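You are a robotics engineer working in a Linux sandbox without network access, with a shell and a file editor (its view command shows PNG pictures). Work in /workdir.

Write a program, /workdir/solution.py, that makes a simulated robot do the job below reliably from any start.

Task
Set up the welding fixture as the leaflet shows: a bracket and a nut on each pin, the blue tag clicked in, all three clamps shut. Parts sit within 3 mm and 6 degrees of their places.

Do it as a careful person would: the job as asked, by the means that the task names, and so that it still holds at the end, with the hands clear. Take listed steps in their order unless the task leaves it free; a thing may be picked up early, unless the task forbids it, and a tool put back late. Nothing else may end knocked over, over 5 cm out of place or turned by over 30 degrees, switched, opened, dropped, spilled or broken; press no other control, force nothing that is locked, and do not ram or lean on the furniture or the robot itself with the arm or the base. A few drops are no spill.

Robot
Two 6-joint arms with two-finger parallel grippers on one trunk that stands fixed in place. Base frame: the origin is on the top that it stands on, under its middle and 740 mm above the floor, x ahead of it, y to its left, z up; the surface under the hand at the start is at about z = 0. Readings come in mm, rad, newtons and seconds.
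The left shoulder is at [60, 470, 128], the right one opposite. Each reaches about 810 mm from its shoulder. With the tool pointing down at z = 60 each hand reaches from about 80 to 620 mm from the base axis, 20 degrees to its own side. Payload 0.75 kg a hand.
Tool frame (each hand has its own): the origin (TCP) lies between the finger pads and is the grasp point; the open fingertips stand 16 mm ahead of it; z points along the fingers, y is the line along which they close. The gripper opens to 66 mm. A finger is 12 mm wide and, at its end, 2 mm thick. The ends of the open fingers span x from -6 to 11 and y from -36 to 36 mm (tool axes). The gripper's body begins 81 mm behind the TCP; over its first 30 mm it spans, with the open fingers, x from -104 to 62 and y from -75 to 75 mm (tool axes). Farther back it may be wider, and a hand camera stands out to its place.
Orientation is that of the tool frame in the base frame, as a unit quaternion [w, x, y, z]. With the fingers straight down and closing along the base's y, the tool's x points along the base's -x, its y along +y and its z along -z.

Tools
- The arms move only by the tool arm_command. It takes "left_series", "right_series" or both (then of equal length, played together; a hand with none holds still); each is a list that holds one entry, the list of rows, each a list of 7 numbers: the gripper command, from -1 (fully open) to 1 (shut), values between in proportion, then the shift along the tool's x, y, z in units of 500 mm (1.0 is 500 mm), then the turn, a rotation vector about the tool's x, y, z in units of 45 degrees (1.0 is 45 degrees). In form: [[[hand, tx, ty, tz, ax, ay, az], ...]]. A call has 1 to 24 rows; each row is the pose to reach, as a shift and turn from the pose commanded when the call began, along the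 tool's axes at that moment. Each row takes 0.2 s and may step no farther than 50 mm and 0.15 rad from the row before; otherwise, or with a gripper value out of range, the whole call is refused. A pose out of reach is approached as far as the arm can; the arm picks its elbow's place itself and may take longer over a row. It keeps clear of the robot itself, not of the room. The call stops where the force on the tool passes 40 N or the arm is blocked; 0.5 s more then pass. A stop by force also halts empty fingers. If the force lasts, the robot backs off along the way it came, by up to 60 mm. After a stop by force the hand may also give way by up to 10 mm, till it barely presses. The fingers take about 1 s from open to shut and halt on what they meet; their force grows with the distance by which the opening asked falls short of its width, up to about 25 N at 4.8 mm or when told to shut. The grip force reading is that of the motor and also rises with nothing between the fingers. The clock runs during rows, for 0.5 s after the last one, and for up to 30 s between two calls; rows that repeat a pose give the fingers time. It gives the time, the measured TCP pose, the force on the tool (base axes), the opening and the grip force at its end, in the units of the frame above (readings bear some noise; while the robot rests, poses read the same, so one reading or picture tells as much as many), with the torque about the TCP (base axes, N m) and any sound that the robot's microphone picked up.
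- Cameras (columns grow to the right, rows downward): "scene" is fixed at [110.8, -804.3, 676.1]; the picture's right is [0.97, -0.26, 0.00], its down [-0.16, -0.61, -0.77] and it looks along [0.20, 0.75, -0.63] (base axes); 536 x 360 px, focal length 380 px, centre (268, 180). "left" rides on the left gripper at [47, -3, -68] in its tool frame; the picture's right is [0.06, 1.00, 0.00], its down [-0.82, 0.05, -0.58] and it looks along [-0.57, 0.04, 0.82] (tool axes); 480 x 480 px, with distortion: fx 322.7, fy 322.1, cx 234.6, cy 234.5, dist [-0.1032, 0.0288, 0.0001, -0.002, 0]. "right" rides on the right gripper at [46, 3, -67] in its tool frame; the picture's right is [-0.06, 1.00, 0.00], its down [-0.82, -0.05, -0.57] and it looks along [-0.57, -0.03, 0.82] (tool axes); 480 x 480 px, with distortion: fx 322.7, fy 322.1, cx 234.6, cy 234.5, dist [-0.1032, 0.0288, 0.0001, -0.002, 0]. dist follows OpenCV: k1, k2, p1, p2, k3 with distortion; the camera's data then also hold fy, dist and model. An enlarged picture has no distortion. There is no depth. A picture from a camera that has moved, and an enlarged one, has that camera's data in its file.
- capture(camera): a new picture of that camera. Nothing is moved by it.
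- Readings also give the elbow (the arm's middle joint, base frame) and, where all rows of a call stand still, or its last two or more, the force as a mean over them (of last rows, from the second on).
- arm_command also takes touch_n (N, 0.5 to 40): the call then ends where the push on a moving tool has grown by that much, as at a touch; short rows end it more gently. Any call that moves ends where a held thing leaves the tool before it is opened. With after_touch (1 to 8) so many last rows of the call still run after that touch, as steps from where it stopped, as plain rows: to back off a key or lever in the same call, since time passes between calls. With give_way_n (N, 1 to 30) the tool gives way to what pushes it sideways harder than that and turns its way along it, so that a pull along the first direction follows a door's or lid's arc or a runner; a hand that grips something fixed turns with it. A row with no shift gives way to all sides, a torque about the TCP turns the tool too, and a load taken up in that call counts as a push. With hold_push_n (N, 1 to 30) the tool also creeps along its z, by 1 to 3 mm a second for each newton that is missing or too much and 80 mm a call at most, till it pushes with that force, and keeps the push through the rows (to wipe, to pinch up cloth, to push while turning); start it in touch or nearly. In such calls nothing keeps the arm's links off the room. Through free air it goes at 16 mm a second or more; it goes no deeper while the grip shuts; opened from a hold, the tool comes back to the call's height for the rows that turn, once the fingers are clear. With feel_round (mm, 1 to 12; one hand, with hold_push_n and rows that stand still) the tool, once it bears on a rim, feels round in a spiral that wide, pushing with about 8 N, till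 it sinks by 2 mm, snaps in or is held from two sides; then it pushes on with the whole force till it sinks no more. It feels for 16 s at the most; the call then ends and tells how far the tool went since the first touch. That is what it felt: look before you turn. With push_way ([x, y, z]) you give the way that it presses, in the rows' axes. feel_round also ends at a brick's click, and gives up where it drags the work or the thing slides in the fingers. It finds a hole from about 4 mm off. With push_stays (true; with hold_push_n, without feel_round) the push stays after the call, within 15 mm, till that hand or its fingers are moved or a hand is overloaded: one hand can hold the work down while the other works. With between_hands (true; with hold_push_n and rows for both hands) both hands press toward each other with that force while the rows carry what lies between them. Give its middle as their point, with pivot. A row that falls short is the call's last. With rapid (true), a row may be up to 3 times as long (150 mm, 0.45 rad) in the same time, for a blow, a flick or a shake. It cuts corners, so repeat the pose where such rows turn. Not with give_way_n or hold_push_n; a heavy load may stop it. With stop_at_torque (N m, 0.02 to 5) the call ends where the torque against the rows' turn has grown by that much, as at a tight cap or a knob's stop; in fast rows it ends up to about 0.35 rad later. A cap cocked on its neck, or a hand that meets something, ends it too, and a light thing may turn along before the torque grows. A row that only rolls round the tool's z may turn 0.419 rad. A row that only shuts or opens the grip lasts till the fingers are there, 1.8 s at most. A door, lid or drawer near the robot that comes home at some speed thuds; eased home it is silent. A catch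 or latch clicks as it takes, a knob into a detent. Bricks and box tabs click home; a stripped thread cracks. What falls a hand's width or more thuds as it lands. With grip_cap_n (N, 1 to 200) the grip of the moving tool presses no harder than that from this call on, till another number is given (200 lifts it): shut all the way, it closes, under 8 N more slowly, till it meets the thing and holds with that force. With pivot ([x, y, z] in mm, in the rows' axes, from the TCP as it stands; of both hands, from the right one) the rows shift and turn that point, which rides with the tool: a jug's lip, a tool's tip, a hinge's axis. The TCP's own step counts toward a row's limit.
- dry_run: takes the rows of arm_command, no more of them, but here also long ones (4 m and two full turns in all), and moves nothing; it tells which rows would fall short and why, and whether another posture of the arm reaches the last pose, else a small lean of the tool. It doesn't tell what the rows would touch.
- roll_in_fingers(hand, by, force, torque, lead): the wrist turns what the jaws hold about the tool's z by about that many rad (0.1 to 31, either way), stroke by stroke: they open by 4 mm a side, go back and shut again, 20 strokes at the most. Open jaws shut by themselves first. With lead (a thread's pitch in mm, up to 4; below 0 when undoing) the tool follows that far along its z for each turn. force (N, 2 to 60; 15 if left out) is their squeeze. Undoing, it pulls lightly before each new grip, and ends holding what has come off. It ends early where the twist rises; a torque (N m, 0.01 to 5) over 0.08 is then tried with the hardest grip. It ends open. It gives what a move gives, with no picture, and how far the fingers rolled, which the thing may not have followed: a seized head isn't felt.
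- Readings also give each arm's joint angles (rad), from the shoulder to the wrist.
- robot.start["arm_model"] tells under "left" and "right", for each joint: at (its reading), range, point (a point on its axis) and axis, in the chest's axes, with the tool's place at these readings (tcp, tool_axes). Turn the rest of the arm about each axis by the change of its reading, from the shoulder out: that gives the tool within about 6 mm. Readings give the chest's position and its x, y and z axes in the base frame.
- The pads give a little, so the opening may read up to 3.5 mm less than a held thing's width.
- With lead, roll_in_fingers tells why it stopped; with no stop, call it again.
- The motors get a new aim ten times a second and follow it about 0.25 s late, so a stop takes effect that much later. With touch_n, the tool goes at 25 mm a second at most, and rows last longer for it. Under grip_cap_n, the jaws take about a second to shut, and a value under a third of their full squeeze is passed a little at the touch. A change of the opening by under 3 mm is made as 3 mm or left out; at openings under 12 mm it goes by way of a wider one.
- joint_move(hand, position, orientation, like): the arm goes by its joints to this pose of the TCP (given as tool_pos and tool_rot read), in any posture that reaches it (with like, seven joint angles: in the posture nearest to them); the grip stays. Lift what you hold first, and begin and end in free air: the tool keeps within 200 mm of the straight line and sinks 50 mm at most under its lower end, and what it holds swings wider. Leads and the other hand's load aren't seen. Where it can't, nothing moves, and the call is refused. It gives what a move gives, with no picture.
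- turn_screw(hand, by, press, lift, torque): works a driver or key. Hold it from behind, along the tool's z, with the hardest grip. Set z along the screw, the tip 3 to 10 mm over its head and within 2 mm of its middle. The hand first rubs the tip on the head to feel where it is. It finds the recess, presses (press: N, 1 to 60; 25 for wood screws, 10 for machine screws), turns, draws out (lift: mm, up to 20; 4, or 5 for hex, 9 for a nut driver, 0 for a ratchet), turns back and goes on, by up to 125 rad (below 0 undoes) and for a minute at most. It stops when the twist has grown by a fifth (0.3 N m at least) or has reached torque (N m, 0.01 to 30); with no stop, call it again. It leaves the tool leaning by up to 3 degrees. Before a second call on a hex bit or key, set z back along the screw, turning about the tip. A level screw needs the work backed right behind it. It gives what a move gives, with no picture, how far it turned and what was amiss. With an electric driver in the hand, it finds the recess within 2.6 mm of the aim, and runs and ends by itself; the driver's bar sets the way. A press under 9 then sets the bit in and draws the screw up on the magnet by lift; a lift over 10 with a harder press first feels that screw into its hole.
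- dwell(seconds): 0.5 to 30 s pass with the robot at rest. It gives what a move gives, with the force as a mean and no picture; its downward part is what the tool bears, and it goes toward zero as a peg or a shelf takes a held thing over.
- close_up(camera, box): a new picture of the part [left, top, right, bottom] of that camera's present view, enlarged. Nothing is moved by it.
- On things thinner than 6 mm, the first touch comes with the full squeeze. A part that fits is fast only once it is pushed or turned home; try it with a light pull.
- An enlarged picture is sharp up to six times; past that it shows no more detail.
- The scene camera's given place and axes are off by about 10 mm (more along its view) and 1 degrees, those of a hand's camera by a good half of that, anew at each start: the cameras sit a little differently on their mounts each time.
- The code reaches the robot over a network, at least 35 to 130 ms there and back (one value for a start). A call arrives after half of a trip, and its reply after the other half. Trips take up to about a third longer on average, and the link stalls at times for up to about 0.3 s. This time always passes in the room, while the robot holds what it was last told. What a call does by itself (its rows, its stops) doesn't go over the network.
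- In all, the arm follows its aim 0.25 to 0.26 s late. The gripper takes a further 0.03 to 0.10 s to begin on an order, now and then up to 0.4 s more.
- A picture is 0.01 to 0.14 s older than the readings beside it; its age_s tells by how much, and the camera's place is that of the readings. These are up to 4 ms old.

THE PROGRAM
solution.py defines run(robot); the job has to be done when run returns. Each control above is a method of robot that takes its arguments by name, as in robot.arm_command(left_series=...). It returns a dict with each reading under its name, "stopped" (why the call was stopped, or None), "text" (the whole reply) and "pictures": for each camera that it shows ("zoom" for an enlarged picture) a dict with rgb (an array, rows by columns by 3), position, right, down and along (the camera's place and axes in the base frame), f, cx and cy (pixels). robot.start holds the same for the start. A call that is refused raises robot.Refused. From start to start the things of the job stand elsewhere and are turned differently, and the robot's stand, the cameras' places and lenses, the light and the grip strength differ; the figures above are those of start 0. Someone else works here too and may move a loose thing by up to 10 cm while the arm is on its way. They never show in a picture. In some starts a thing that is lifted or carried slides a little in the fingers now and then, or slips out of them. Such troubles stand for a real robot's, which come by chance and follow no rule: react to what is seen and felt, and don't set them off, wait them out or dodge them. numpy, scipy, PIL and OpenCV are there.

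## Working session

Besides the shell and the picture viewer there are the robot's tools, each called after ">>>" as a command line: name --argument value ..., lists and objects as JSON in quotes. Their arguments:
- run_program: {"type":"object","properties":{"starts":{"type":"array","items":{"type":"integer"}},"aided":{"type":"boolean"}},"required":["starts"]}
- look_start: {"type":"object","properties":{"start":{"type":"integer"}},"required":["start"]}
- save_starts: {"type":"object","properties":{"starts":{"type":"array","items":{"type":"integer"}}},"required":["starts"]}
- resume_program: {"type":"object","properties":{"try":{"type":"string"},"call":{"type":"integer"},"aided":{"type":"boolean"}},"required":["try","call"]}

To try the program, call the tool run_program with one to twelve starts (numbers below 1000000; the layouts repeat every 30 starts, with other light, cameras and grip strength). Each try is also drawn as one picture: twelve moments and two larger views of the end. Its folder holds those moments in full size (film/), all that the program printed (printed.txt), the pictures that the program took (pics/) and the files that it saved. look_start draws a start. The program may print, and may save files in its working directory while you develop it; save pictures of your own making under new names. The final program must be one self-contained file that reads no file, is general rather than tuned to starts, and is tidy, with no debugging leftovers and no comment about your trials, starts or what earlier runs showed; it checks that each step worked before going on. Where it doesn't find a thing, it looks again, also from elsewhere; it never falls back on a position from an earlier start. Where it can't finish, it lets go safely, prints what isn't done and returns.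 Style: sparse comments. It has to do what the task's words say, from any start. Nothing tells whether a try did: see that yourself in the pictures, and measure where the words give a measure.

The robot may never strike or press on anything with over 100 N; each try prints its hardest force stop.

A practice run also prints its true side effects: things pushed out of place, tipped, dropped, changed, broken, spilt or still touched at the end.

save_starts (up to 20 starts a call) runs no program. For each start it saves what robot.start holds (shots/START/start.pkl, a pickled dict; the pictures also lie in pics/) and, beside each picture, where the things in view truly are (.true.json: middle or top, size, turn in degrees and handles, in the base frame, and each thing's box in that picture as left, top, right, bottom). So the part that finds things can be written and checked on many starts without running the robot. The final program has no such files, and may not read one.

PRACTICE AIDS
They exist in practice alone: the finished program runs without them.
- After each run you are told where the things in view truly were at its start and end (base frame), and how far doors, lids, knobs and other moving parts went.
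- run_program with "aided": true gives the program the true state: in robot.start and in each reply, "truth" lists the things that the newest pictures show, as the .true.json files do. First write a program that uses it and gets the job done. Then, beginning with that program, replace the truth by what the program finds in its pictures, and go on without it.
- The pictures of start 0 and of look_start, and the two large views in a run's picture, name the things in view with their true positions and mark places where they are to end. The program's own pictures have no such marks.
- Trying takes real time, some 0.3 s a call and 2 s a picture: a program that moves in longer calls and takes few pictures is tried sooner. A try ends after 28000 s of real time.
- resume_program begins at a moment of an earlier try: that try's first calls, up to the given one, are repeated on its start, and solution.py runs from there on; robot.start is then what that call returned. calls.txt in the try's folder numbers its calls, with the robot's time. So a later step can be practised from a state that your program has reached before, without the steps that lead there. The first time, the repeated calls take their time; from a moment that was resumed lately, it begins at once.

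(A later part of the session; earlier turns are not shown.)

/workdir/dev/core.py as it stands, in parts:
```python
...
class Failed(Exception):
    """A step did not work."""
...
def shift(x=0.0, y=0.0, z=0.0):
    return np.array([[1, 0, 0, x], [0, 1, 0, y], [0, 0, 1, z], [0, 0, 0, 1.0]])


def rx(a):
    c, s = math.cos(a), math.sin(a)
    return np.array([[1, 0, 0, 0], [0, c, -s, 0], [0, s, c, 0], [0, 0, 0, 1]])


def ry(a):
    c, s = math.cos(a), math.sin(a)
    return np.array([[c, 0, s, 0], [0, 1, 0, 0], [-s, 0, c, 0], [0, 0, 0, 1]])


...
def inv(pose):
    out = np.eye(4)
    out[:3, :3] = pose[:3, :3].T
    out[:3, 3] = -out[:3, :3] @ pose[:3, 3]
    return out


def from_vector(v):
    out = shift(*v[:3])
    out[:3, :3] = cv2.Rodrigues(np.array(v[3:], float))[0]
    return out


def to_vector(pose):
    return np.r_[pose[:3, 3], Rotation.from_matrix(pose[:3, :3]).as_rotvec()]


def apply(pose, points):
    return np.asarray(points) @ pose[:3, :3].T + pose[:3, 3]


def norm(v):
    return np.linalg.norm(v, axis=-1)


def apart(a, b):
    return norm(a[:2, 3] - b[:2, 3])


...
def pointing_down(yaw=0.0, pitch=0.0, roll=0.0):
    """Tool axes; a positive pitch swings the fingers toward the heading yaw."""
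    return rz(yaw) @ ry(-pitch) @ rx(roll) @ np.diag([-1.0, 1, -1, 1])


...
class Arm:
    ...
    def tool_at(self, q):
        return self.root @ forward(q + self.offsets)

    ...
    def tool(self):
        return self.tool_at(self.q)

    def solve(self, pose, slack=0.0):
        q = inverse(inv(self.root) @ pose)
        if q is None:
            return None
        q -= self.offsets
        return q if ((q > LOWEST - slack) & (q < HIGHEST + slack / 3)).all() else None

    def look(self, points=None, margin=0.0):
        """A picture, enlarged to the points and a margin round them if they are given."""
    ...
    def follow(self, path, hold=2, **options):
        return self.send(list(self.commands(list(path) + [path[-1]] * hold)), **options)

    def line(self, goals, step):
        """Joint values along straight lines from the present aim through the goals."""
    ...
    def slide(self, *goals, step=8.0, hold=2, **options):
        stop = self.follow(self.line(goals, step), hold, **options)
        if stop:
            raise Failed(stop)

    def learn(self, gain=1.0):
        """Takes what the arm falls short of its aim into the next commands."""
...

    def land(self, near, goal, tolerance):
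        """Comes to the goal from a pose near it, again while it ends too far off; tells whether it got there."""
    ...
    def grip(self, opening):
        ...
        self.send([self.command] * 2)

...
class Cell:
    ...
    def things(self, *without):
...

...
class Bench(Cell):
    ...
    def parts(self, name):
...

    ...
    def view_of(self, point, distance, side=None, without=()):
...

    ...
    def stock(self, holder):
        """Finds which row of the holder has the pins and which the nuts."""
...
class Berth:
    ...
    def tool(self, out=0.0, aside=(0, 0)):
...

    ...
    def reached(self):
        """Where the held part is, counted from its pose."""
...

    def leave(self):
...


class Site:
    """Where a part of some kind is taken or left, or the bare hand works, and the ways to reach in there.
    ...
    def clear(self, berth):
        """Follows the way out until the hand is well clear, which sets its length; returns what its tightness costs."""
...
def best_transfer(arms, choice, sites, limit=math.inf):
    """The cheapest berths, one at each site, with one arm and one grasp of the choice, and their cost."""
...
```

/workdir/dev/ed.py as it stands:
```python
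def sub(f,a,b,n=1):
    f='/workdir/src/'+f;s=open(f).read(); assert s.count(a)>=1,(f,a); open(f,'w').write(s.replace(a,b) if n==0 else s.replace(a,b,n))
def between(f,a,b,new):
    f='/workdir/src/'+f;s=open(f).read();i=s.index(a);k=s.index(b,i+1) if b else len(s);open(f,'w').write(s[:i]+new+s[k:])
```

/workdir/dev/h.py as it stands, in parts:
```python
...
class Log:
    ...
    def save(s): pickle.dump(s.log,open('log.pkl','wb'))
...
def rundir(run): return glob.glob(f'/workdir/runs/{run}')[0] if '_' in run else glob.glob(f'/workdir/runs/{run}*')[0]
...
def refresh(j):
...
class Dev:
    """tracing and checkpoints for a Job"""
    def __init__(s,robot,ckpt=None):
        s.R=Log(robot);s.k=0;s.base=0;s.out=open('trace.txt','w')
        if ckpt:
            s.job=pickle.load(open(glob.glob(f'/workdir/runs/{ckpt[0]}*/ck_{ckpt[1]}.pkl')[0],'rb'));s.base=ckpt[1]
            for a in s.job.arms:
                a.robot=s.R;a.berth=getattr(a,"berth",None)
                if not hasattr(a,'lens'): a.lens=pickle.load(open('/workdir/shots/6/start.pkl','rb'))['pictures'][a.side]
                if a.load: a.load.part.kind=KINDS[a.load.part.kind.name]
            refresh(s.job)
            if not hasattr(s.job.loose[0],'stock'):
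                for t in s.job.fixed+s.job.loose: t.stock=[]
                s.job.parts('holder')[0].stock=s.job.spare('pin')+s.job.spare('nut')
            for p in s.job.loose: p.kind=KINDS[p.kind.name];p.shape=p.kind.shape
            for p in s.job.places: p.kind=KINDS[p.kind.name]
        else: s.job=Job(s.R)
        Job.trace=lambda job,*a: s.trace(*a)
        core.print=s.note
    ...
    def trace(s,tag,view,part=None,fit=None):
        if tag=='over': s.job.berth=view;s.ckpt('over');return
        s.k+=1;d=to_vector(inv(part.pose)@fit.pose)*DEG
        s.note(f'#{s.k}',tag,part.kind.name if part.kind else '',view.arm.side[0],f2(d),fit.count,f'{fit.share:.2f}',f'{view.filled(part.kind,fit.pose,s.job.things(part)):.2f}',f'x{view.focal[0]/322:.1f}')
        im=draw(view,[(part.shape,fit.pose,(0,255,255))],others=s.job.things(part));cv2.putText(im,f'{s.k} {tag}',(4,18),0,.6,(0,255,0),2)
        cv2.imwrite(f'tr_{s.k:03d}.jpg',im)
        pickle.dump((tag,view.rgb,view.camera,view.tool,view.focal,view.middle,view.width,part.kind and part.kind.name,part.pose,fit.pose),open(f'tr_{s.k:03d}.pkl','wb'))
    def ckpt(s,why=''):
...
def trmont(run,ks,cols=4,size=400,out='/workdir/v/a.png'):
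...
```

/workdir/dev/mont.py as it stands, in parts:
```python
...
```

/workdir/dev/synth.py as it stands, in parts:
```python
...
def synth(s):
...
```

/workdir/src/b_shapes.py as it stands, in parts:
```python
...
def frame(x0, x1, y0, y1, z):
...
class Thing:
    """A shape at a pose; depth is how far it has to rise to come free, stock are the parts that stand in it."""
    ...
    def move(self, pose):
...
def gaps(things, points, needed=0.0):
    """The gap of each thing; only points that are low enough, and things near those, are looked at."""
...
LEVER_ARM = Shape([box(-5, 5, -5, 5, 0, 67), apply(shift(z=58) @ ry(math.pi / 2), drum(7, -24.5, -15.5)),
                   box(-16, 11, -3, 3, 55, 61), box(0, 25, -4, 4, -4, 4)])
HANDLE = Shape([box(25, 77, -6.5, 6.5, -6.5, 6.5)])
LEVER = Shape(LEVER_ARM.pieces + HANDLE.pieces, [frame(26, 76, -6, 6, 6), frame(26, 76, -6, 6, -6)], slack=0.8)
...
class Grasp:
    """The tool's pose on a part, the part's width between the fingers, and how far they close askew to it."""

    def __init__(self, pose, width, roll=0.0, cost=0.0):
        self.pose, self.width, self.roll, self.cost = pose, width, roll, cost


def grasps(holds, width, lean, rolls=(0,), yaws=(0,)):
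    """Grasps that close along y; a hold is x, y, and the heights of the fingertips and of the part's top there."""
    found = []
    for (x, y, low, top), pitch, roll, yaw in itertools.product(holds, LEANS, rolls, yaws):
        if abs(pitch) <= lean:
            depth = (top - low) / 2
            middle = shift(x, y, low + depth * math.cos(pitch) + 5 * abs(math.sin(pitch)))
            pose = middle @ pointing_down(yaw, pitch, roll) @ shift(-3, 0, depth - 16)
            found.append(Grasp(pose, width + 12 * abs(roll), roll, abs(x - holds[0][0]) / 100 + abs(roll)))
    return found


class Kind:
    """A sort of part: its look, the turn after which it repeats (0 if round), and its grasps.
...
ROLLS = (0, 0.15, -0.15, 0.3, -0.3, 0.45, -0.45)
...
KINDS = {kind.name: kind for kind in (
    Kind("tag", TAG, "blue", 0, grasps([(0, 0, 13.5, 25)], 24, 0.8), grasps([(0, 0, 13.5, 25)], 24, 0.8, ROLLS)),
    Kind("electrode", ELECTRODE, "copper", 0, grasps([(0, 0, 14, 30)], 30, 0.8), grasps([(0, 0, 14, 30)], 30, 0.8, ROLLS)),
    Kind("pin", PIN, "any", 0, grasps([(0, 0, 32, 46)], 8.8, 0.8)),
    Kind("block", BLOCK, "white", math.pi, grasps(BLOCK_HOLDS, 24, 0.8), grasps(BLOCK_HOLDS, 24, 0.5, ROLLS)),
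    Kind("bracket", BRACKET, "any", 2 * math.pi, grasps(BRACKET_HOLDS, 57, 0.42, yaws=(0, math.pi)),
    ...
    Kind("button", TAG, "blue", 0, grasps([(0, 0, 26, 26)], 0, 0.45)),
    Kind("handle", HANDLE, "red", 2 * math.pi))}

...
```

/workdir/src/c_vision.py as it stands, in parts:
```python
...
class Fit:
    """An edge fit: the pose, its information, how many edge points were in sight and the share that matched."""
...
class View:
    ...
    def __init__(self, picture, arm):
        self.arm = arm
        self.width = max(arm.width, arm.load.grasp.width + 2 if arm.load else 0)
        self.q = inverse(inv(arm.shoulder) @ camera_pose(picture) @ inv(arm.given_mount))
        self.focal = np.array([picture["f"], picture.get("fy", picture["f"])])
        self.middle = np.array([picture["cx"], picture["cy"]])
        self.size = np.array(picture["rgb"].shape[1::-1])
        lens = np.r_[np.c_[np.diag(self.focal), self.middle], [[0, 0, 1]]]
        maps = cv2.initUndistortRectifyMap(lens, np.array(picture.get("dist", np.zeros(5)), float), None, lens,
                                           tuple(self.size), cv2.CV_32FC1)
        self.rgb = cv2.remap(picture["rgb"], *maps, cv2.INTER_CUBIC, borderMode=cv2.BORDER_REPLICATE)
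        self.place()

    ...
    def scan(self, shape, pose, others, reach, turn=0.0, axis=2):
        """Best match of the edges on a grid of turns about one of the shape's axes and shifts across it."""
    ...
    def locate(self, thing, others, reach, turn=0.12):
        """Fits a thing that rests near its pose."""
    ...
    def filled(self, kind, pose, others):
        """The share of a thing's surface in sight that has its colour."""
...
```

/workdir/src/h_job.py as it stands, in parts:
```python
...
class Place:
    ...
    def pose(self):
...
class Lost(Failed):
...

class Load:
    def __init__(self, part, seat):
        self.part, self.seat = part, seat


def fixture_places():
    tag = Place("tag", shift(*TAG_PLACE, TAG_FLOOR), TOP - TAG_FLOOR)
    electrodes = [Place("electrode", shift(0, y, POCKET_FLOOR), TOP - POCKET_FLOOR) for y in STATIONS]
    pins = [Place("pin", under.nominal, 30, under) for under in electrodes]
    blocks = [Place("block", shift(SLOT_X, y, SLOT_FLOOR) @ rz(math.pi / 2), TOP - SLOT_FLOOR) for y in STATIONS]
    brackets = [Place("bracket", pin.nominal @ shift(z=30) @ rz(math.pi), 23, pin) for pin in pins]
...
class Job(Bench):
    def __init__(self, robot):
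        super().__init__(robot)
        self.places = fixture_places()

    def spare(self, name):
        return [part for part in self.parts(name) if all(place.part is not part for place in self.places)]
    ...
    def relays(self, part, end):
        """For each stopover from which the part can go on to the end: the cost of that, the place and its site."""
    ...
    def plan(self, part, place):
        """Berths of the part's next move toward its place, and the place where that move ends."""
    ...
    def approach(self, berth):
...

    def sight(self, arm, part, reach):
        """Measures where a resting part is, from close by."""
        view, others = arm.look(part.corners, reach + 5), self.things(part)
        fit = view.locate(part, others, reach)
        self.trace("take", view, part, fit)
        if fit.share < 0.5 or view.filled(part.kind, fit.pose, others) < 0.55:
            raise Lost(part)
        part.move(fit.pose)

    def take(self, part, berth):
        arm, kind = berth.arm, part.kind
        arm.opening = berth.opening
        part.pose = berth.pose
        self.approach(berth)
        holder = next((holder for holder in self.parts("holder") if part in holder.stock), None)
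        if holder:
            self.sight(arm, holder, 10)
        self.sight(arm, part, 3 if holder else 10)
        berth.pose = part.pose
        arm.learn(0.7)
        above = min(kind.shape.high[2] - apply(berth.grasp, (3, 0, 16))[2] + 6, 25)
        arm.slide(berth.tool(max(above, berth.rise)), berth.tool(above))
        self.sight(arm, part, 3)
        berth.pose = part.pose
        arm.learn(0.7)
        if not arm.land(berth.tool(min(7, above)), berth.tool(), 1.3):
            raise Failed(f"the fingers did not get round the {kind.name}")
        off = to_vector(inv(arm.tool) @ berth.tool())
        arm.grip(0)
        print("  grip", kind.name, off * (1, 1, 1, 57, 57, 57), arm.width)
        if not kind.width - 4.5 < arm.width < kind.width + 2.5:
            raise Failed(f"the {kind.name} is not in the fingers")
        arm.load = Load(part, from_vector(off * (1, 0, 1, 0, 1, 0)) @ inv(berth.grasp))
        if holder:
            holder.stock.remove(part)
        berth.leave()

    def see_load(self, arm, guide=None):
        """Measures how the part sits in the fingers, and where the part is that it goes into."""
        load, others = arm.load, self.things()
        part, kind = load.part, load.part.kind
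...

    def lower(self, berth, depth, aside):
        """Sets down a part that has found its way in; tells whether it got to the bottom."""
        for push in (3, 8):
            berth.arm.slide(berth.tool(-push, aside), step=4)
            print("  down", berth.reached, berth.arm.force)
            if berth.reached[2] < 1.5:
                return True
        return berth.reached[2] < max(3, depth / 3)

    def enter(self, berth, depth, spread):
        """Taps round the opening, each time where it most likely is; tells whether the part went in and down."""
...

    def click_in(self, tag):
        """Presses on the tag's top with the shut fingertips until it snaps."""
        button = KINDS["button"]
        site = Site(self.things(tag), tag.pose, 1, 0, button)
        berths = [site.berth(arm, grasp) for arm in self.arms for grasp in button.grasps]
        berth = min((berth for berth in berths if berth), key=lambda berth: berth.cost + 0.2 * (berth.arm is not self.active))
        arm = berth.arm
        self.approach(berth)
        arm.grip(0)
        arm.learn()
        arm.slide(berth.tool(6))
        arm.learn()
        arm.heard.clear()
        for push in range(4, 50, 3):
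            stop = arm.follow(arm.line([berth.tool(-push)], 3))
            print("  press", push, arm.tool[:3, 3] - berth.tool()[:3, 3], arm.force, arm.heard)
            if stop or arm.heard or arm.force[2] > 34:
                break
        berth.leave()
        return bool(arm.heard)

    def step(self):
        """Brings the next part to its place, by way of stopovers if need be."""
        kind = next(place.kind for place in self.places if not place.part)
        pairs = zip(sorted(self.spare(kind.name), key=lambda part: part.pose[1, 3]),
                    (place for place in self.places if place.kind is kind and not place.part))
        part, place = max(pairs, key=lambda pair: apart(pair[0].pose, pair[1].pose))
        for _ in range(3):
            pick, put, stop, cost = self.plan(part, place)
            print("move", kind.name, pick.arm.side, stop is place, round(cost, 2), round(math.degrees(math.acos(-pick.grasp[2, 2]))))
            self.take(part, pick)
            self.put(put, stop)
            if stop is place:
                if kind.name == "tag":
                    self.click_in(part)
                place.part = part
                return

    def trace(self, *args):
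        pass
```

View /workdir/v/a.png

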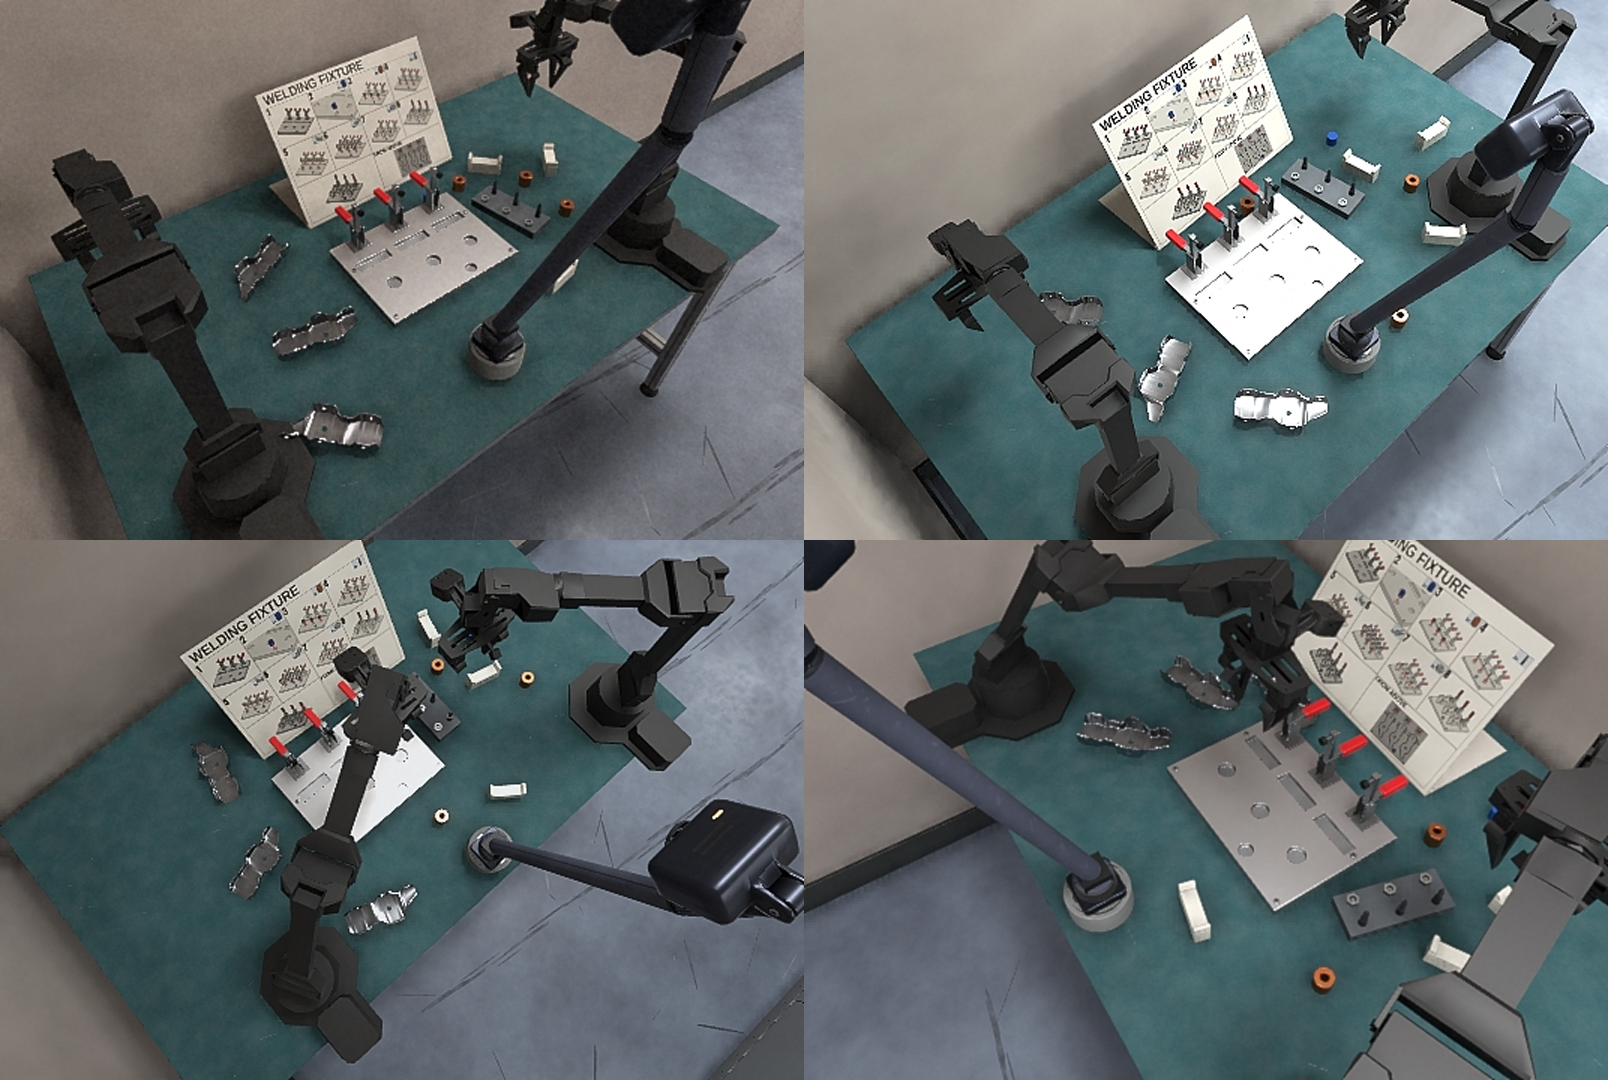

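```bash
cd /workdir/dev; export OMP_NUM_THREADS=1; cat > e1.py <<'E'
from ed import *
sub('b_shapes.py','''    def __init__(self, pose, width, roll=0.0, cost=0.0):
        self.pose, self.width, self.roll, self.cost = pose, width, roll, cost
''','''    def __init__(self, pose, width, cost=0.0, firm=True):
        self.pose, self.width, self.cost, self.firm = pose, width, cost, firm
''')
sub('b_shapes.py',"and how far they close askew to it.","and whether they hold it squarely.")
sub('b_shapes.py',"roll, abs(x - holds[0][0]) / 100 + abs(roll)))","abs(x - holds[0][0]) / 100 + abs(roll), not roll and width > 5))")
sub('b_shapes.py','''    Kind("handle", HANDLE''','''    Kind("handle", HANDLE''')
sub('h_job.py','''class Load:
    def __init__(self, part, seat):
        self.part, self.seat = part, seat
''','''class Load:
    """A part in the fingers, and its seat in the tool's frame."""

    def __init__(self, part, grasp, seat):
        self.part, self.width, self.firm, self.seat = part, grasp.width, grasp.firm, seat

    @property
    def grasp(self):
        return Grasp(inv(self.seat), self.width, 0.0, self.firm)
''')
sub('c_vision.py','arm.load.grasp.width + 2','arm.load.width + 2')
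between('h_job.py','    def sight(self','    def lower(','''    def sight(self, arm, part, reach):
        """Measures where a resting part is: from close by, else from elsewhere; tells whether the hand has stayed."""
        for side in (None, math.pi / 2, -math.pi / 2):
            if side is None:
                view = arm.look(part.corners, reach + 5)
            else:
                self.back_out(arm)
                view, reach = self.view_of(apply(part.pose, part.shape.centre) + (0, 0, 25), 190, side, [part]), max(reach, 5)
            if view:
                others = self.things(part)
                fit = view.locate(part, others, reach)
                self.trace("take", view, part, fit)
                if fit.share > 0.5 and view.filled(part.kind, fit.pose, others) > 0.55:
                    part.move(fit.pose)
                    return side is None
                if part.pose[2, 3] < 5 and not part.stock:
                    break
        raise Lost(part)

    def back_out(self, arm):
        if arm.berth:
            arm.berth.leave()

    def take(self, part, berth):
        arm, kind = berth.arm, part.kind
        arm.opening = berth.opening
        part.pose = berth.pose
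        self.approach(berth)
        holder = next((holder for holder in self.parts("holder") if part in holder.stock), None)
        above = min(kind.shape.high[2] - apply(berth.grasp.pose, (3, 0, 16))[2] + 6, 25)
        for thing, reach in ((holder, 10), (part, 3 if holder else 10), (part, 3))[not holder:]:
            if not self.sight(arm, thing, reach):
                raise Failed(f"the {kind.name} is hard to see")
            berth.pose = part.pose
            if thing is part:
                arm.learn(0.7)
            if thing is part and berth.reached[2] > above + 6:
                arm.slide(berth.tool(max(above, berth.rise)), berth.tool(above))
        if not arm.land(berth.tool(min(7, above)), berth.tool(), 1.3):
            raise Failed(f"the fingers did not get round the {kind.name}")
        off = to_vector(inv(arm.tool) @ berth.tool())
        arm.grip(0)
        print("  grip", kind.name, off * (1, 1, 1, 57, 57, 57), arm.width)
        if not berth.grasp.width - (4.5 if berth.grasp.firm else 10) < arm.width < berth.grasp.width + 4:
            raise Failed(f"the {kind.name} is not in the fingers")
        arm.load = Load(part, berth.grasp, from_vector(off * (1, 0, 1, 0, 1, 0)) @ inv(berth.grasp.pose))
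        if holder:
            holder.stock.remove(part)
        berth.leave()

    def see_load(self, arm, guide=None):
        """Measures how the part sits in the fingers, and where the part is that it goes into."""
        load, others = arm.load, self.things()
        part, kind = load.part, load.part.kind
        part.pose = arm.tool @ load.seat
        view = arm.look(np.r_[part.corners, guide.corners] if guide else part.corners, 6)
        askew, pad = math.atan(load.seat[2, 1] / load.seat[1, 1]), np.array([3, 0, 9])
        seats = [load.seat, shift(*pad) @ rx(-askew) @ shift(*-pad) @ load.seat][:1 if load.firm else 2]
        best = Fit(part.pose)
        for (reach, turn), seat in itertools.product(((2, 0), (6, 0.15), (14, 0.4)), seats):
            if best.share < 0.8:
                start = view.scan(kind.shape, view.tool @ seat, others, reach, turn, axis=1)
                spread = (reach, 1.5, reach, 0.01 if load.firm else 0.1, 0.04 + turn, kind.play)
                fit = view.fit(kind.shape, view.tool @ seat, others, spread, start=start, about=apply(inv(seat), pad))
                best = fit if fit.share > best.share + 0.04 else best
        self.trace("load", view, part, best)
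        if best.share < 0.5:
            raise Failed(f"the {kind.name} is not seen in the fingers")
        part.pose, load.seat = best.pose, inv(view.tool) @ best.pose
        if guide:
            fit = view.fit(guide.shape, guide.pose, self.things(guide) + [part], (1.5, 1.5, 0.1, 1e-4, 1e-4, 1e-4), 2.5)
            self.trace("under", view, guide, fit)
            if fit.count > 25 and fit.share > 0.6:
                guide.pose = fit.pose

    def put(self, berth, place):
        """Brings the held part over the place, finds the way in, sets it down and lets go."""
        arm, part, depth = berth.arm, berth.arm.load.part, place.depth
        guide = place.on.part if place.on and part.kind.name != "bracket" else None
        site = Site(self.things(part), berth.pose, depth, 6, part.kind)
        self.approach(berth)
        self.see_load(arm)
        planned, berth.grasp = berth.tool(berth.length), arm.load.grasp
        if site.clear(berth) == math.inf:
            raise Failed(f"the {part.kind.name} has slid too far in the fingers")
        if norm(to_vector(inv(planned) @ berth.tool(berth.length))[3:]) > 0.12:
            self.approach(berth)
        arm.learn(0.7)
        for turn in range(4):
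            arm.slide(berth.tool(depth + 7))
            if depth:
                self.see_load(arm, guide)
                berth.grasp = arm.load.grasp
                if site.clear(copy.copy(berth)) == math.inf:
                    raise Failed(f"the {part.kind.name} has slid too far in the fingers")
            if guide:
                berth.pose = shift(*(guide.pose - berth.pose)[:2, 3]) @ berth.pose
            print("  over", berth.reached)
            if norm(arm.tool[:3, 3] - arm.tool_at(arm.aim)[:3, 3]) < 5:
                arm.learn(0.5)
            self.trace("over", berth)
            if self.enter(berth, depth, 0.6 + 0.4 * turn) if depth else self.lower(berth, depth, (0, 0)):
                break
        else:
            raise Failed(f"the {part.kind.name} does not go in")
        part.pose, part.depth, arm.load = berth.pose, depth, None
        arm.grip(berth.opening)
        berth.leave()
        arm.grip(berth.opening + 14)
        self.sight(arm, part, 3 if depth else 8)
        if depth and apart(part.pose, berth.pose) > 2.5:
            raise Failed(f"the {part.kind.name} is not in its place")
        if guide:
            part.pose[:2, 3] = guide.pose[:2, 3]

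''')
between('h_job.py','    def click_in(',None,'''    def click_in(self, tag):
        """Presses on the tag's top with the shut fingertips until it snaps."""
        button = KINDS["button"]
        site = Site(self.things(tag), tag.pose, 1, 0, button)
        _, berths = best_transfer(self.arms, button.grasps, [site])
        if not berths:
            raise Failed("no hand can press the tag")
        berth, arm = berths[0], berths[0].arm
        self.approach(berth)
        arm.grip(0)
        arm.learn()
        arm.slide(berth.tool(6))
        arm.learn()
        for push in range(4, 50, 3):
            stop = arm.follow(arm.line([berth.tool(-push)], 3))
            print("  press", push, arm.tool[:3, 3] - berth.tool()[:3, 3], arm.force, arm.heard)
            if stop or arm.heard or arm.force[2] > 34:
                break
        berth.leave()

    def carry_on(self, arm, place):
        """Berth and place for a part that is still held after some trouble."""
        load, end = arm.load, self.site(arm.load.part, place, 6)
        self.see_load(arm)
        goals = [(0.0, place, end)] if load.firm and self.setbacks < 2 else []
        for _, goal, site in itertools.chain(goals, *(self.relays(load.part, end) for _ in [0])):
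            berth = site.berth(arm, load.grasp)
            if berth:
                return berth, goal
        raise Failed(f"there is no place to set the {load.part.kind.name} down")

    def fill(self, kind):
        """Moves a part of the kind to an empty place, or to a stopover on the way there."""
        empty = [place for place in self.places if place.kind is kind and not place.part]
        holding = next((arm for arm in self.arms if arm.load), None)
        if self.errand is None or self.errand[0] not in self.loose:
            pairs = zip(sorted(self.spare(kind.name), key=lambda part: part.pose[1, 3]), empty)
            self.errand = max(pairs, key=lambda pair: apart(pair[0].pose, pair[1].pose))
        part, place = self.errand
        if holding:
            put, goal = self.carry_on(holding, place)
        else:
            pick, put, goal, cost = self.plan(part, place)
            print("move", kind.name, pick.arm.side, goal is place, round(cost, 2), round(math.degrees(math.acos(-pick.grasp.pose[2, 2]))))
            self.take(part, pick)
        put.arm.heard.clear()
        self.put(put, goal)
        self.setbacks = 0
        if goal is place:
            place.part, self.errand = part, None

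    def plan_swing(self, lever, start):
        """The arm, its pose for each angle of the lever, and the berths before and after."""
        pivot, others, options = shift(*lever.pose[:3, 3]), self.things(lever), []
        angles = np.linspace(start, math.pi / 2 + 0.15, 8)
        for arm, radius, roll, first, last, yaw in itertools.product(
                self.arms, (62, 52), ROLLS, (0, 0.2, -0.2, 0.35), (0, 0.2, 0.4), (0, math.pi)):
            def grasp(angle, radius=radius, roll=roll, first=first, last=last, yaw=yaw):
                pitch = np.interp(angle, (0, math.pi / 2), (first, last))
                return Grasp(shift(radius) @ rx(roll) @ ry(angle - pitch) @ pointing_down(yaw) @ shift(-3, 0, -5), 13)

            path = [arm.solve(pivot @ ry(-angle) @ grasp(angle).pose) for angle in angles]
            if all(q is not None for q in path) and abs(np.diff(path, axis=0)).max() < 0.6:
                cost = 3 * roll ** 2 + first ** 2 + last ** 2 + max(map(reach_cost, path)) + (62 - radius) / 100
                options.append((cost, arm, grasp, path))
        best = (math.inf,)
        for cost, arm, grasp, path in sorted(options, key=lambda option: option[0]):
            if cost < best[0]:
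                room = min(arm.gaps(q, 13, others + [Thing(LEVER_ARM, pivot @ ry(-angle))]).min() for q, angle in zip(path, angles))
                berths = [Site(others + [Thing(LEVER, pivot @ ry(-angle))], pivot @ ry(-angle), 0, 14).berth(arm, grasp(angle))
                          for angle in (start, math.pi / 2) if room > 1]
                if berths and all(berths):
                    cost += max(0, 1 - room / 8) ** 2 + sum(berth.cost for berth in berths) / 4
                    best = min(best, (cost, grasp, *berths), key=lambda option: option[0])
        if len(best) == 1:
            raise Failed("no hand reaches a clamp")
        return best[1:]

    def lever_angle(self, lever, view):
        """The angle at which the view shows the lever's red handle, if it shows it."""
        pivot, others = shift(*lever.pose[:3, 3]), self.things(lever)
        angles = np.radians(np.arange(-10, 101, 2))
        shares = np.array([view.filled(KINDS["handle"], pivot @ ry(-angle), others) for angle in angles])
        print("  lever", np.degrees(angles[shares > shares.max() - 0.05].mean()), shares.max())
        return angles[shares > shares.max() - 0.05].mean() if shares.max() > 0.6 else None

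    def see_lever(self, lever):
        pivot = shift(*lever.pose[:3, 3])
        for side in (math.pi / 2, -math.pi / 2, None):
            view = self.view_of(apply(pivot, (20, 0, 50)), 220, side, [lever])
            angle = view and self.lever_angle(lever, view)
            if angle is not None:
                self.trace("lever", view, lever, Fit(pivot @ ry(-angle)))
                lever.pose = pivot @ ry(-(math.pi / 2 if angle > 1.48 else angle if angle > 0.08 else 0))
                return
        raise Failed("a clamp's handle is not seen")

    def shut(self, lever):
        """Takes the clamp's handle, swings it upright and pushes on until it clicks."""
        pivot, start = shift(*lever.pose[:3, 3]), math.atan2(lever.pose[2, 0], lever.pose[0, 0])
        grasp, before, after = self.plan_swing(lever, start)
        arm = before.arm
        print("shut", arm.side, before.grasp.pose[:3, 2], before.cost, after.cost)
        arm.opening = before.opening
        self.approach(before)
        arm.learn(0.7)
        arm.slide(before.tool(max(20, before.rise)))
        arm.learn(0.7)
        if not arm.land(before.tool(7), before.tool(), 2):
            raise Failed("the fingers did not get round a clamp's handle")
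        arm.grip(0)
        print("  grip", arm.width)
        if not 8 < arm.width < 19:
            raise Failed("a clamp's handle is not in the fingers")
        arm.heard.clear()
        self.trace("over", before)
        angles = np.linspace(start, math.pi / 2, 19)[1:]
        for part in np.array_split(angles, 9):
            stop = arm.follow(arm.line([pivot @ ry(-angle) @ grasp(angle).pose for angle in part], 8))
            at = apply(inv(pivot) @ arm.tool, (3, 0, 5))
            print("  swing", np.degrees(part[-1]), np.degrees(math.atan2(at[2], at[0])), norm(at), at[1], arm.force, arm.width, arm.heard, stop)
        for push in range(3, 30, 3):
            if stop or arm.heard or arm.force[0] > 30:
                break
            stop = arm.follow(arm.line([shift(-push) @ after.tool()], 3))
            at = apply(inv(pivot) @ arm.tool, (3, 0, 5))
            print("  push", push, np.degrees(math.atan2(at[2], at[0])), norm(at), at[1], arm.force, arm.width, arm.heard, stop)
        arm.slide(after.tool())
        arm.berth, lever.pose = after, after.pose
        arm.grip(after.opening)
        after.leave()
        self.see_lever(lever)

    def trace(self, *args):
        pass
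''')
sub('h_job.py','''        self.places = fixture_places()
''','''        self.places = fixture_places()
        self.errand, self.setbacks = None, 0
''')
sub('../dev/h.py','''            refresh(s.job)
''','''            refresh(s.job)
            for k,v in dict(errand=None,setbacks=0).items(): s.job.__dict__.setdefault(k,v)
''')
sub('../dev/h.py',"f'{view.filled(part.kind,fit.pose,s.job.things(part)):.2f}'","part.kind and f'{view.filled(part.kind,fit.pose,s.job.things(part)):.2f}'")
E
python3 e1.py; python3 build.py; cat > q8.py <<'E'
from synth import *
import time
for s in eval(sys.argv[1]):
    j=synth(s);j.loose=[Thing(p.kind.shape,p.pose,p.kind) for p in j.places];t=time.time();out=[]
    for l in j.levers:
        try:
            g,b,a=j.plan_swing(l,0);out.append(f'{b.arm.side[0]} {b.tool()[:3,2].round(2)} {a.tool()[:3,2].round(2)} {b.cost:.1f} {a.cost:.1f}')
        except Failed: out.append('FAIL')
        l.pose=l.pose@ry(-math.pi/2)
    print(s,j.pocket,*out,round(time.time()-t),sep=' | ')
E
python3 q8.py "[0,1,2,3,6,13,21,23]"; cat > ../solution.py <<'E'
import sys; sys.path.insert(0,'/workdir/dev')
from h import *
def run(robot):
    D=Dev(robot,('031',347));j=D.job
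    try:
        while any(not p.part for p in j.places): j.fill(next(p.kind for p in j.places if not p.part)); D.ckpt('step')
    finally: D.R.save()
E
```

```text
0 | (295, 50) | r [ 0.2   0.15 -0.97] [ 0.2   0.03 -0.98] 0.2 0.2 | l [ 0.2  -0.15 -0.97] [ 0.2  -0.03 -0.98] 0.2 0.2 | l [ 0.  0. -1.] [ 0.  0. -1.] 0.0 0.0 | 1
1 | (295, -100) | r [ 0.  0. -1.] [ 0.  0. -1.] 0.0 0.0 | r [ 0.2   0.   -0.98] [ 0.  0. -1.] 0.1 0.0 | l [ 0.2  -0.29 -0.94] [ 0.37 -0.12 -0.92] 0.4 0.4 | 1
2 | (295, 0) | r [ 0.2   0.   -0.98] [ 0.  0. -1.] 0.1 0.0 | r [ 0.2   0.29 -0.94] [ 0.37  0.12 -0.92] 0.4 0.4 | l [ 0.2   0.   -0.98] [ 0.  0. -1.] 0.1 0.0 | 1
3 | (295, 100) | r [ 0.2   0.29 -0.94] [ 0.37  0.12 -0.92] 0.4 0.4 | l [ 0.2   0.   -0.98] [ 0.  0. -1.] 0.1 0.0 | l [ 0.  0. -1.] [ 0.  0. -1.] 0.0 0.0 | 1
6 | (245, 50) | r [ 0.2   0.   -0.98] [ 0.  0. -1.] 0.1 0.0 | l [ 0.2   0.   -0.98] [ 0.  0. -1.] 0.1 0.0 | l [ 0.  0. -1.] [ 0.  0. -1.] 0.0 0.0 | 1
13 | (295, 150) | l [ 0.2  -0.15 -0.97] [ 0.2  -0.03 -0.98] 0.2 0.2 | l [ 0.  0. -1.] [ 0.  0. -1.] 0.0 0.0 | l [ 0.  0. -1.] [ 0.  0. -1.] 0.0 0.0 | 1
21 | (245, -50) | r [ 0.  0. -1.] [ 0.  0. -1.] 0.0 0.0 | r [ 0.2   0.   -0.98] [ 0.  0. -1.] 0.1 0.0 | l [ 0.2   0.   -0.98] [ 0.  0. -1.] 0.1 0.0 | 1
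23 | (195, 0) | r [ 0.  0. -1.] [ 0.  0. -1.] 0.0 0.0 | l [ 0.   -0.15 -0.99] [-0. -0. -1.] 0.1 0.1 | l [ 0.  0. -1.] [ 0.  0. -1.] 0.0 0.0 | 1
```

>>> resume_program --try "031_start6" --call 347

```text
start 6: the program crashed; ended at 839 s after 91 calls; force stops 0; side effects: fix nut1 is still touched; picture: runs/036_start6/film.png
truly, at the start (base frame, mm): copper electrode middle [417.0, -314.0, 15.0], turned -112.0 degrees; white rest block middle [517.0, -199.0, 21.0], turned -20.0 degrees; bracket blank middle [185.0, 345.0, 17.0], turned 12.0 degrees; weld nut middle [193.0, -165.0, 24.0], turned -98.0 degrees; copper electrode middle [277.0, -473.0, 15.0], turned -159.0 degrees; black locating pin middle [248.0, -209.0, 31.0], turned -98.0 degrees; white rest block middle [47.0, -173.0, 21.0], turned -82.0 degrees; bracket blank middle [388.0, 481.0, 17.0], turned -135.0 degrees; weld nut middle [253.0, -173.0, 24.0], turned -98.0 degrees; copper electrode middle [324.0, -351.0, 15.0], turned 28.0 degrees; black locating pin middle [307.0, -217.0, 31.0], turned -98.0 degrees; white rest block middle [405.0, -220.0, 21.0], turned 117.0 degrees; bracket blank middle [444.0, 205.0, 17.0], turned 84.0 degrees; weld nut middle [312.0, -182.0, 24.0], turned -98.0 degrees; blue data tag middle [407.0, -150.0, 13.0], turned 83.0 degrees; middle red clamp middle [404.0, 50.0, 79.0], turned to 90.0 degrees (shut 0.0, open 90.0)
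truly, at the end (base frame, mm): white rest block middle [320.0, 50.0, 29.0], turned 90.0 degrees; bracket blank middle [261.0, 49.0, 55.0], turned 180.0 degrees; weld nut middle [246.0, 149.0, 45.0], turned -31.0 degrees; black locating pin middle [245.0, 49.0, 35.0], turned -73.0 degrees; white rest block middle [320.0, 149.0, 29.0], turned 90.0 degrees; bracket blank middle [259.0, 150.0, 55.0], turned 180.0 degrees; weld nut middle [245.0, 50.0, 93.0], turned -90.0 degrees; white rest block middle [320.0, -50.0, 29.0], turned -90.0 degrees; bracket blank middle [260.0, -51.0, 55.0], turned -180.0 degrees; weld nut middle [310.0, -184.0, 24.0], turned -97.0 degrees; blue data tag middle [183.0, 0.0, 21.0], turned 82.0 degrees; middle red clamp middle [404.0, 50.0, 79.0], turned to 90.0 degrees (shut 0.0, open 90.0); left red clamp middle [404.0, 150.0, 79.0], turned to 90.0 degrees (shut 0.0, open 90.0); right red clamp middle [404.0, -50.0, 79.0], turned to 90.0 degrees (shut 0.0, open 90.0); pin and nut holder middle [248.0, -194.0, 13.0], turned -98.0 degrees; leaflet middle [609.0, 65.0, 133.0], turned -89.0 degrees
truly, parts that move: middle red clamp turns from 0 (shut) to 90 (open) degrees: 90 at the start, 90 to 90 on the way, 90 at the end; right red clamp turns from 0 (shut) to 90 (open) degrees: 90 at the start, 90 to 90 on the way, 90 at the end; left red clamp turns from 0 (shut) to 90 (open) degrees: 90 at the start, 90 to 90 on the way, 90 at the end
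Traceback (most recent call last):
  File "solution.py", line 6, in run
    while any(not p.part for p in j.places): j.fill(next(p.kind for p in j.places if not p.part)); D.ckpt('step')
                                             ~~~~~~^^^^^^^^^^^^^^^^^^^^^^^^^^^^^^^^^^^^^^^^^^^^^^
  File "/workdir/dev/core.py", line 1610, in fill
    self.put(put, goal)
    ~~~~~~~~^^^^^^^^^^^
  File "/workdir/dev/core.py", line 1502, in put
    raise Failed(f"the {part.kind.name} has slid too far in the fingers")
core.Failed: the nut has slid too far in the fingers
```

```bash
cd /workdir/dev; cat ../runs/036*/trace.txt; python3 -c "
from h import *
n=len(glob.glob(rundir('036')+'/tr_*.jpg'));trmont('036',range(1,n+1),6,300)"
```

```text
370 move bracket left False 1.43 0
372 #1 take bracket l [-0.2 0.9 0.1 -0.0 0.0 -1.1] 125 0.78 1.00 x1.5
374 #2 take bracket l [0.1 0.2 0.1 -0.0 0.0 0.3] 121 0.84 0.99 x1.4
378   grip bracket [0.2 0.6 0.2 -0.1 0.0 0.2] 2.7
382 #3 load bracket l [4.0 -1.1 -1.5 -0.9 0.1 -6.3] 74 0.95 0.93 x1.2
383   over [0.5 -1.2 8.7]
383 ckpt over
384   down [0.4 -0.8 -0.6] [0.3 -0.0 16.6]
388 #4 take bracket l [0.5 0.2 -0.1 -0.0 -0.0 0.4] 143 0.84 0.96 x1.5
388 ckpt step
388 move bracket left True 0.03 0
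390 #5 take bracket l [0.2 0.2 -0.0 -0.0 0.0 -1.7] 219 0.90 0.98 x1.3
392 #6 take bracket l [0.3 -0.2 0.0 -0.0 0.0 -0.0] 217 0.91 0.97 x1.2
394   grip bracket [-0.4 -0.0 -0.7 -0.1 0.0 0.0] 56.4
397 #7 load bracket l [-1.0 0.4 0.6 0.2 0.3 -0.3] 206 0.78 0.99 x1.0
399 #8 load bracket l [-0.6 0.6 0.0 0.0 0.2 0.1] 206 0.79 0.99 x1.0
399   over [0.5 -0.7 29.2]
399 ckpt over
400   press 5 [0.0 0.0] [-0.0 0.3 -5.6] [-0.4 0.4 0.2]
401   press 12 [0.0 -0.2] [0.3 -0.4 -11.7] [1.1 -2.8 1.8]
402   down [0.6 -0.7 0.1] [-0.0 -1.5 10.4]
406 #9 take bracket l [-1.5 1.0 0.1 -0.0 0.0 -0.5] 198 0.76 0.99 x1.4
406 ckpt step
406 move nut left True 1.52 24
409 #10 take holder l [-3.1 1.5 0.2 0.0 0.1 0.1] 122 0.97 1.00 x1.0
410 #11 take nut l [-0.3 0.8 0.3 -0.0 -0.0 -0.5] 113 0.75 1.00 x4.2
412 #12 take nut l [-0.3 0.2 0.4 -0.0 -0.0 0.1] 113 0.75 1.00 x3.6
414   grip nut [0.8 0.4 0.3 0.0 0.3 -0.1] 16.2
417 #13 load nut l [-0.4 -0.2 1.2 -0.1 -0.2 0.1] 112 0.72 0.75 x3.9
419 #14 load nut l [-0.1 -0.2 -0.1 -0.1 0.1 -0.1] 112 0.72 1.00 x2.0
419 #15 under pin l [-0.5 -0.3 -0.0 0.0 0.0 -0.0] 48 0.98 1.00 x2.0
419   over [0.1 1.2 30.5]
419 ckpt over
420   press 5 [0.0 0.0] [0.2 0.9 -4.2] [0.4 -2.2 3.9]
421   press 12 [-0.1 -0.5] [0.5 0.8 -10.7] [0.8 -2.1 4.2]
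422   down [0.7 -0.6 2.0] [-0.8 -0.5 11.0]
423   down [1.0 -1.3 1.9] [-3.5 3.0 19.5]
427 #16 take nut l [1.7 -0.9 0.4 -0.0 0.0 -0.6] 79 0.90 1.00 x4.1
427 ckpt step
427 move nut right True 0.61 0
430 #17 take holder r [0.1 -0.2 -0.2 0.0 0.0 0.2] 55 1.00 1.00 x1.0
431 #18 take nut r [0.4 0.1 0.2 -0.0 -0.0 -0.3] 119 0.78 1.00 x4.8
433 #19 take nut r [-0.2 -0.0 0.3 -0.0 -0.0 -0.2] 119 0.62 1.00 x4.0
435   grip nut [-0.6 -0.5 -0.0 -0.1 -0.0 0.2] 16.2
438 #20 load nut r [0.0 0.4 1.4 -0.1 0.2 -0.0] 103 0.66 1.00 x4.0
```

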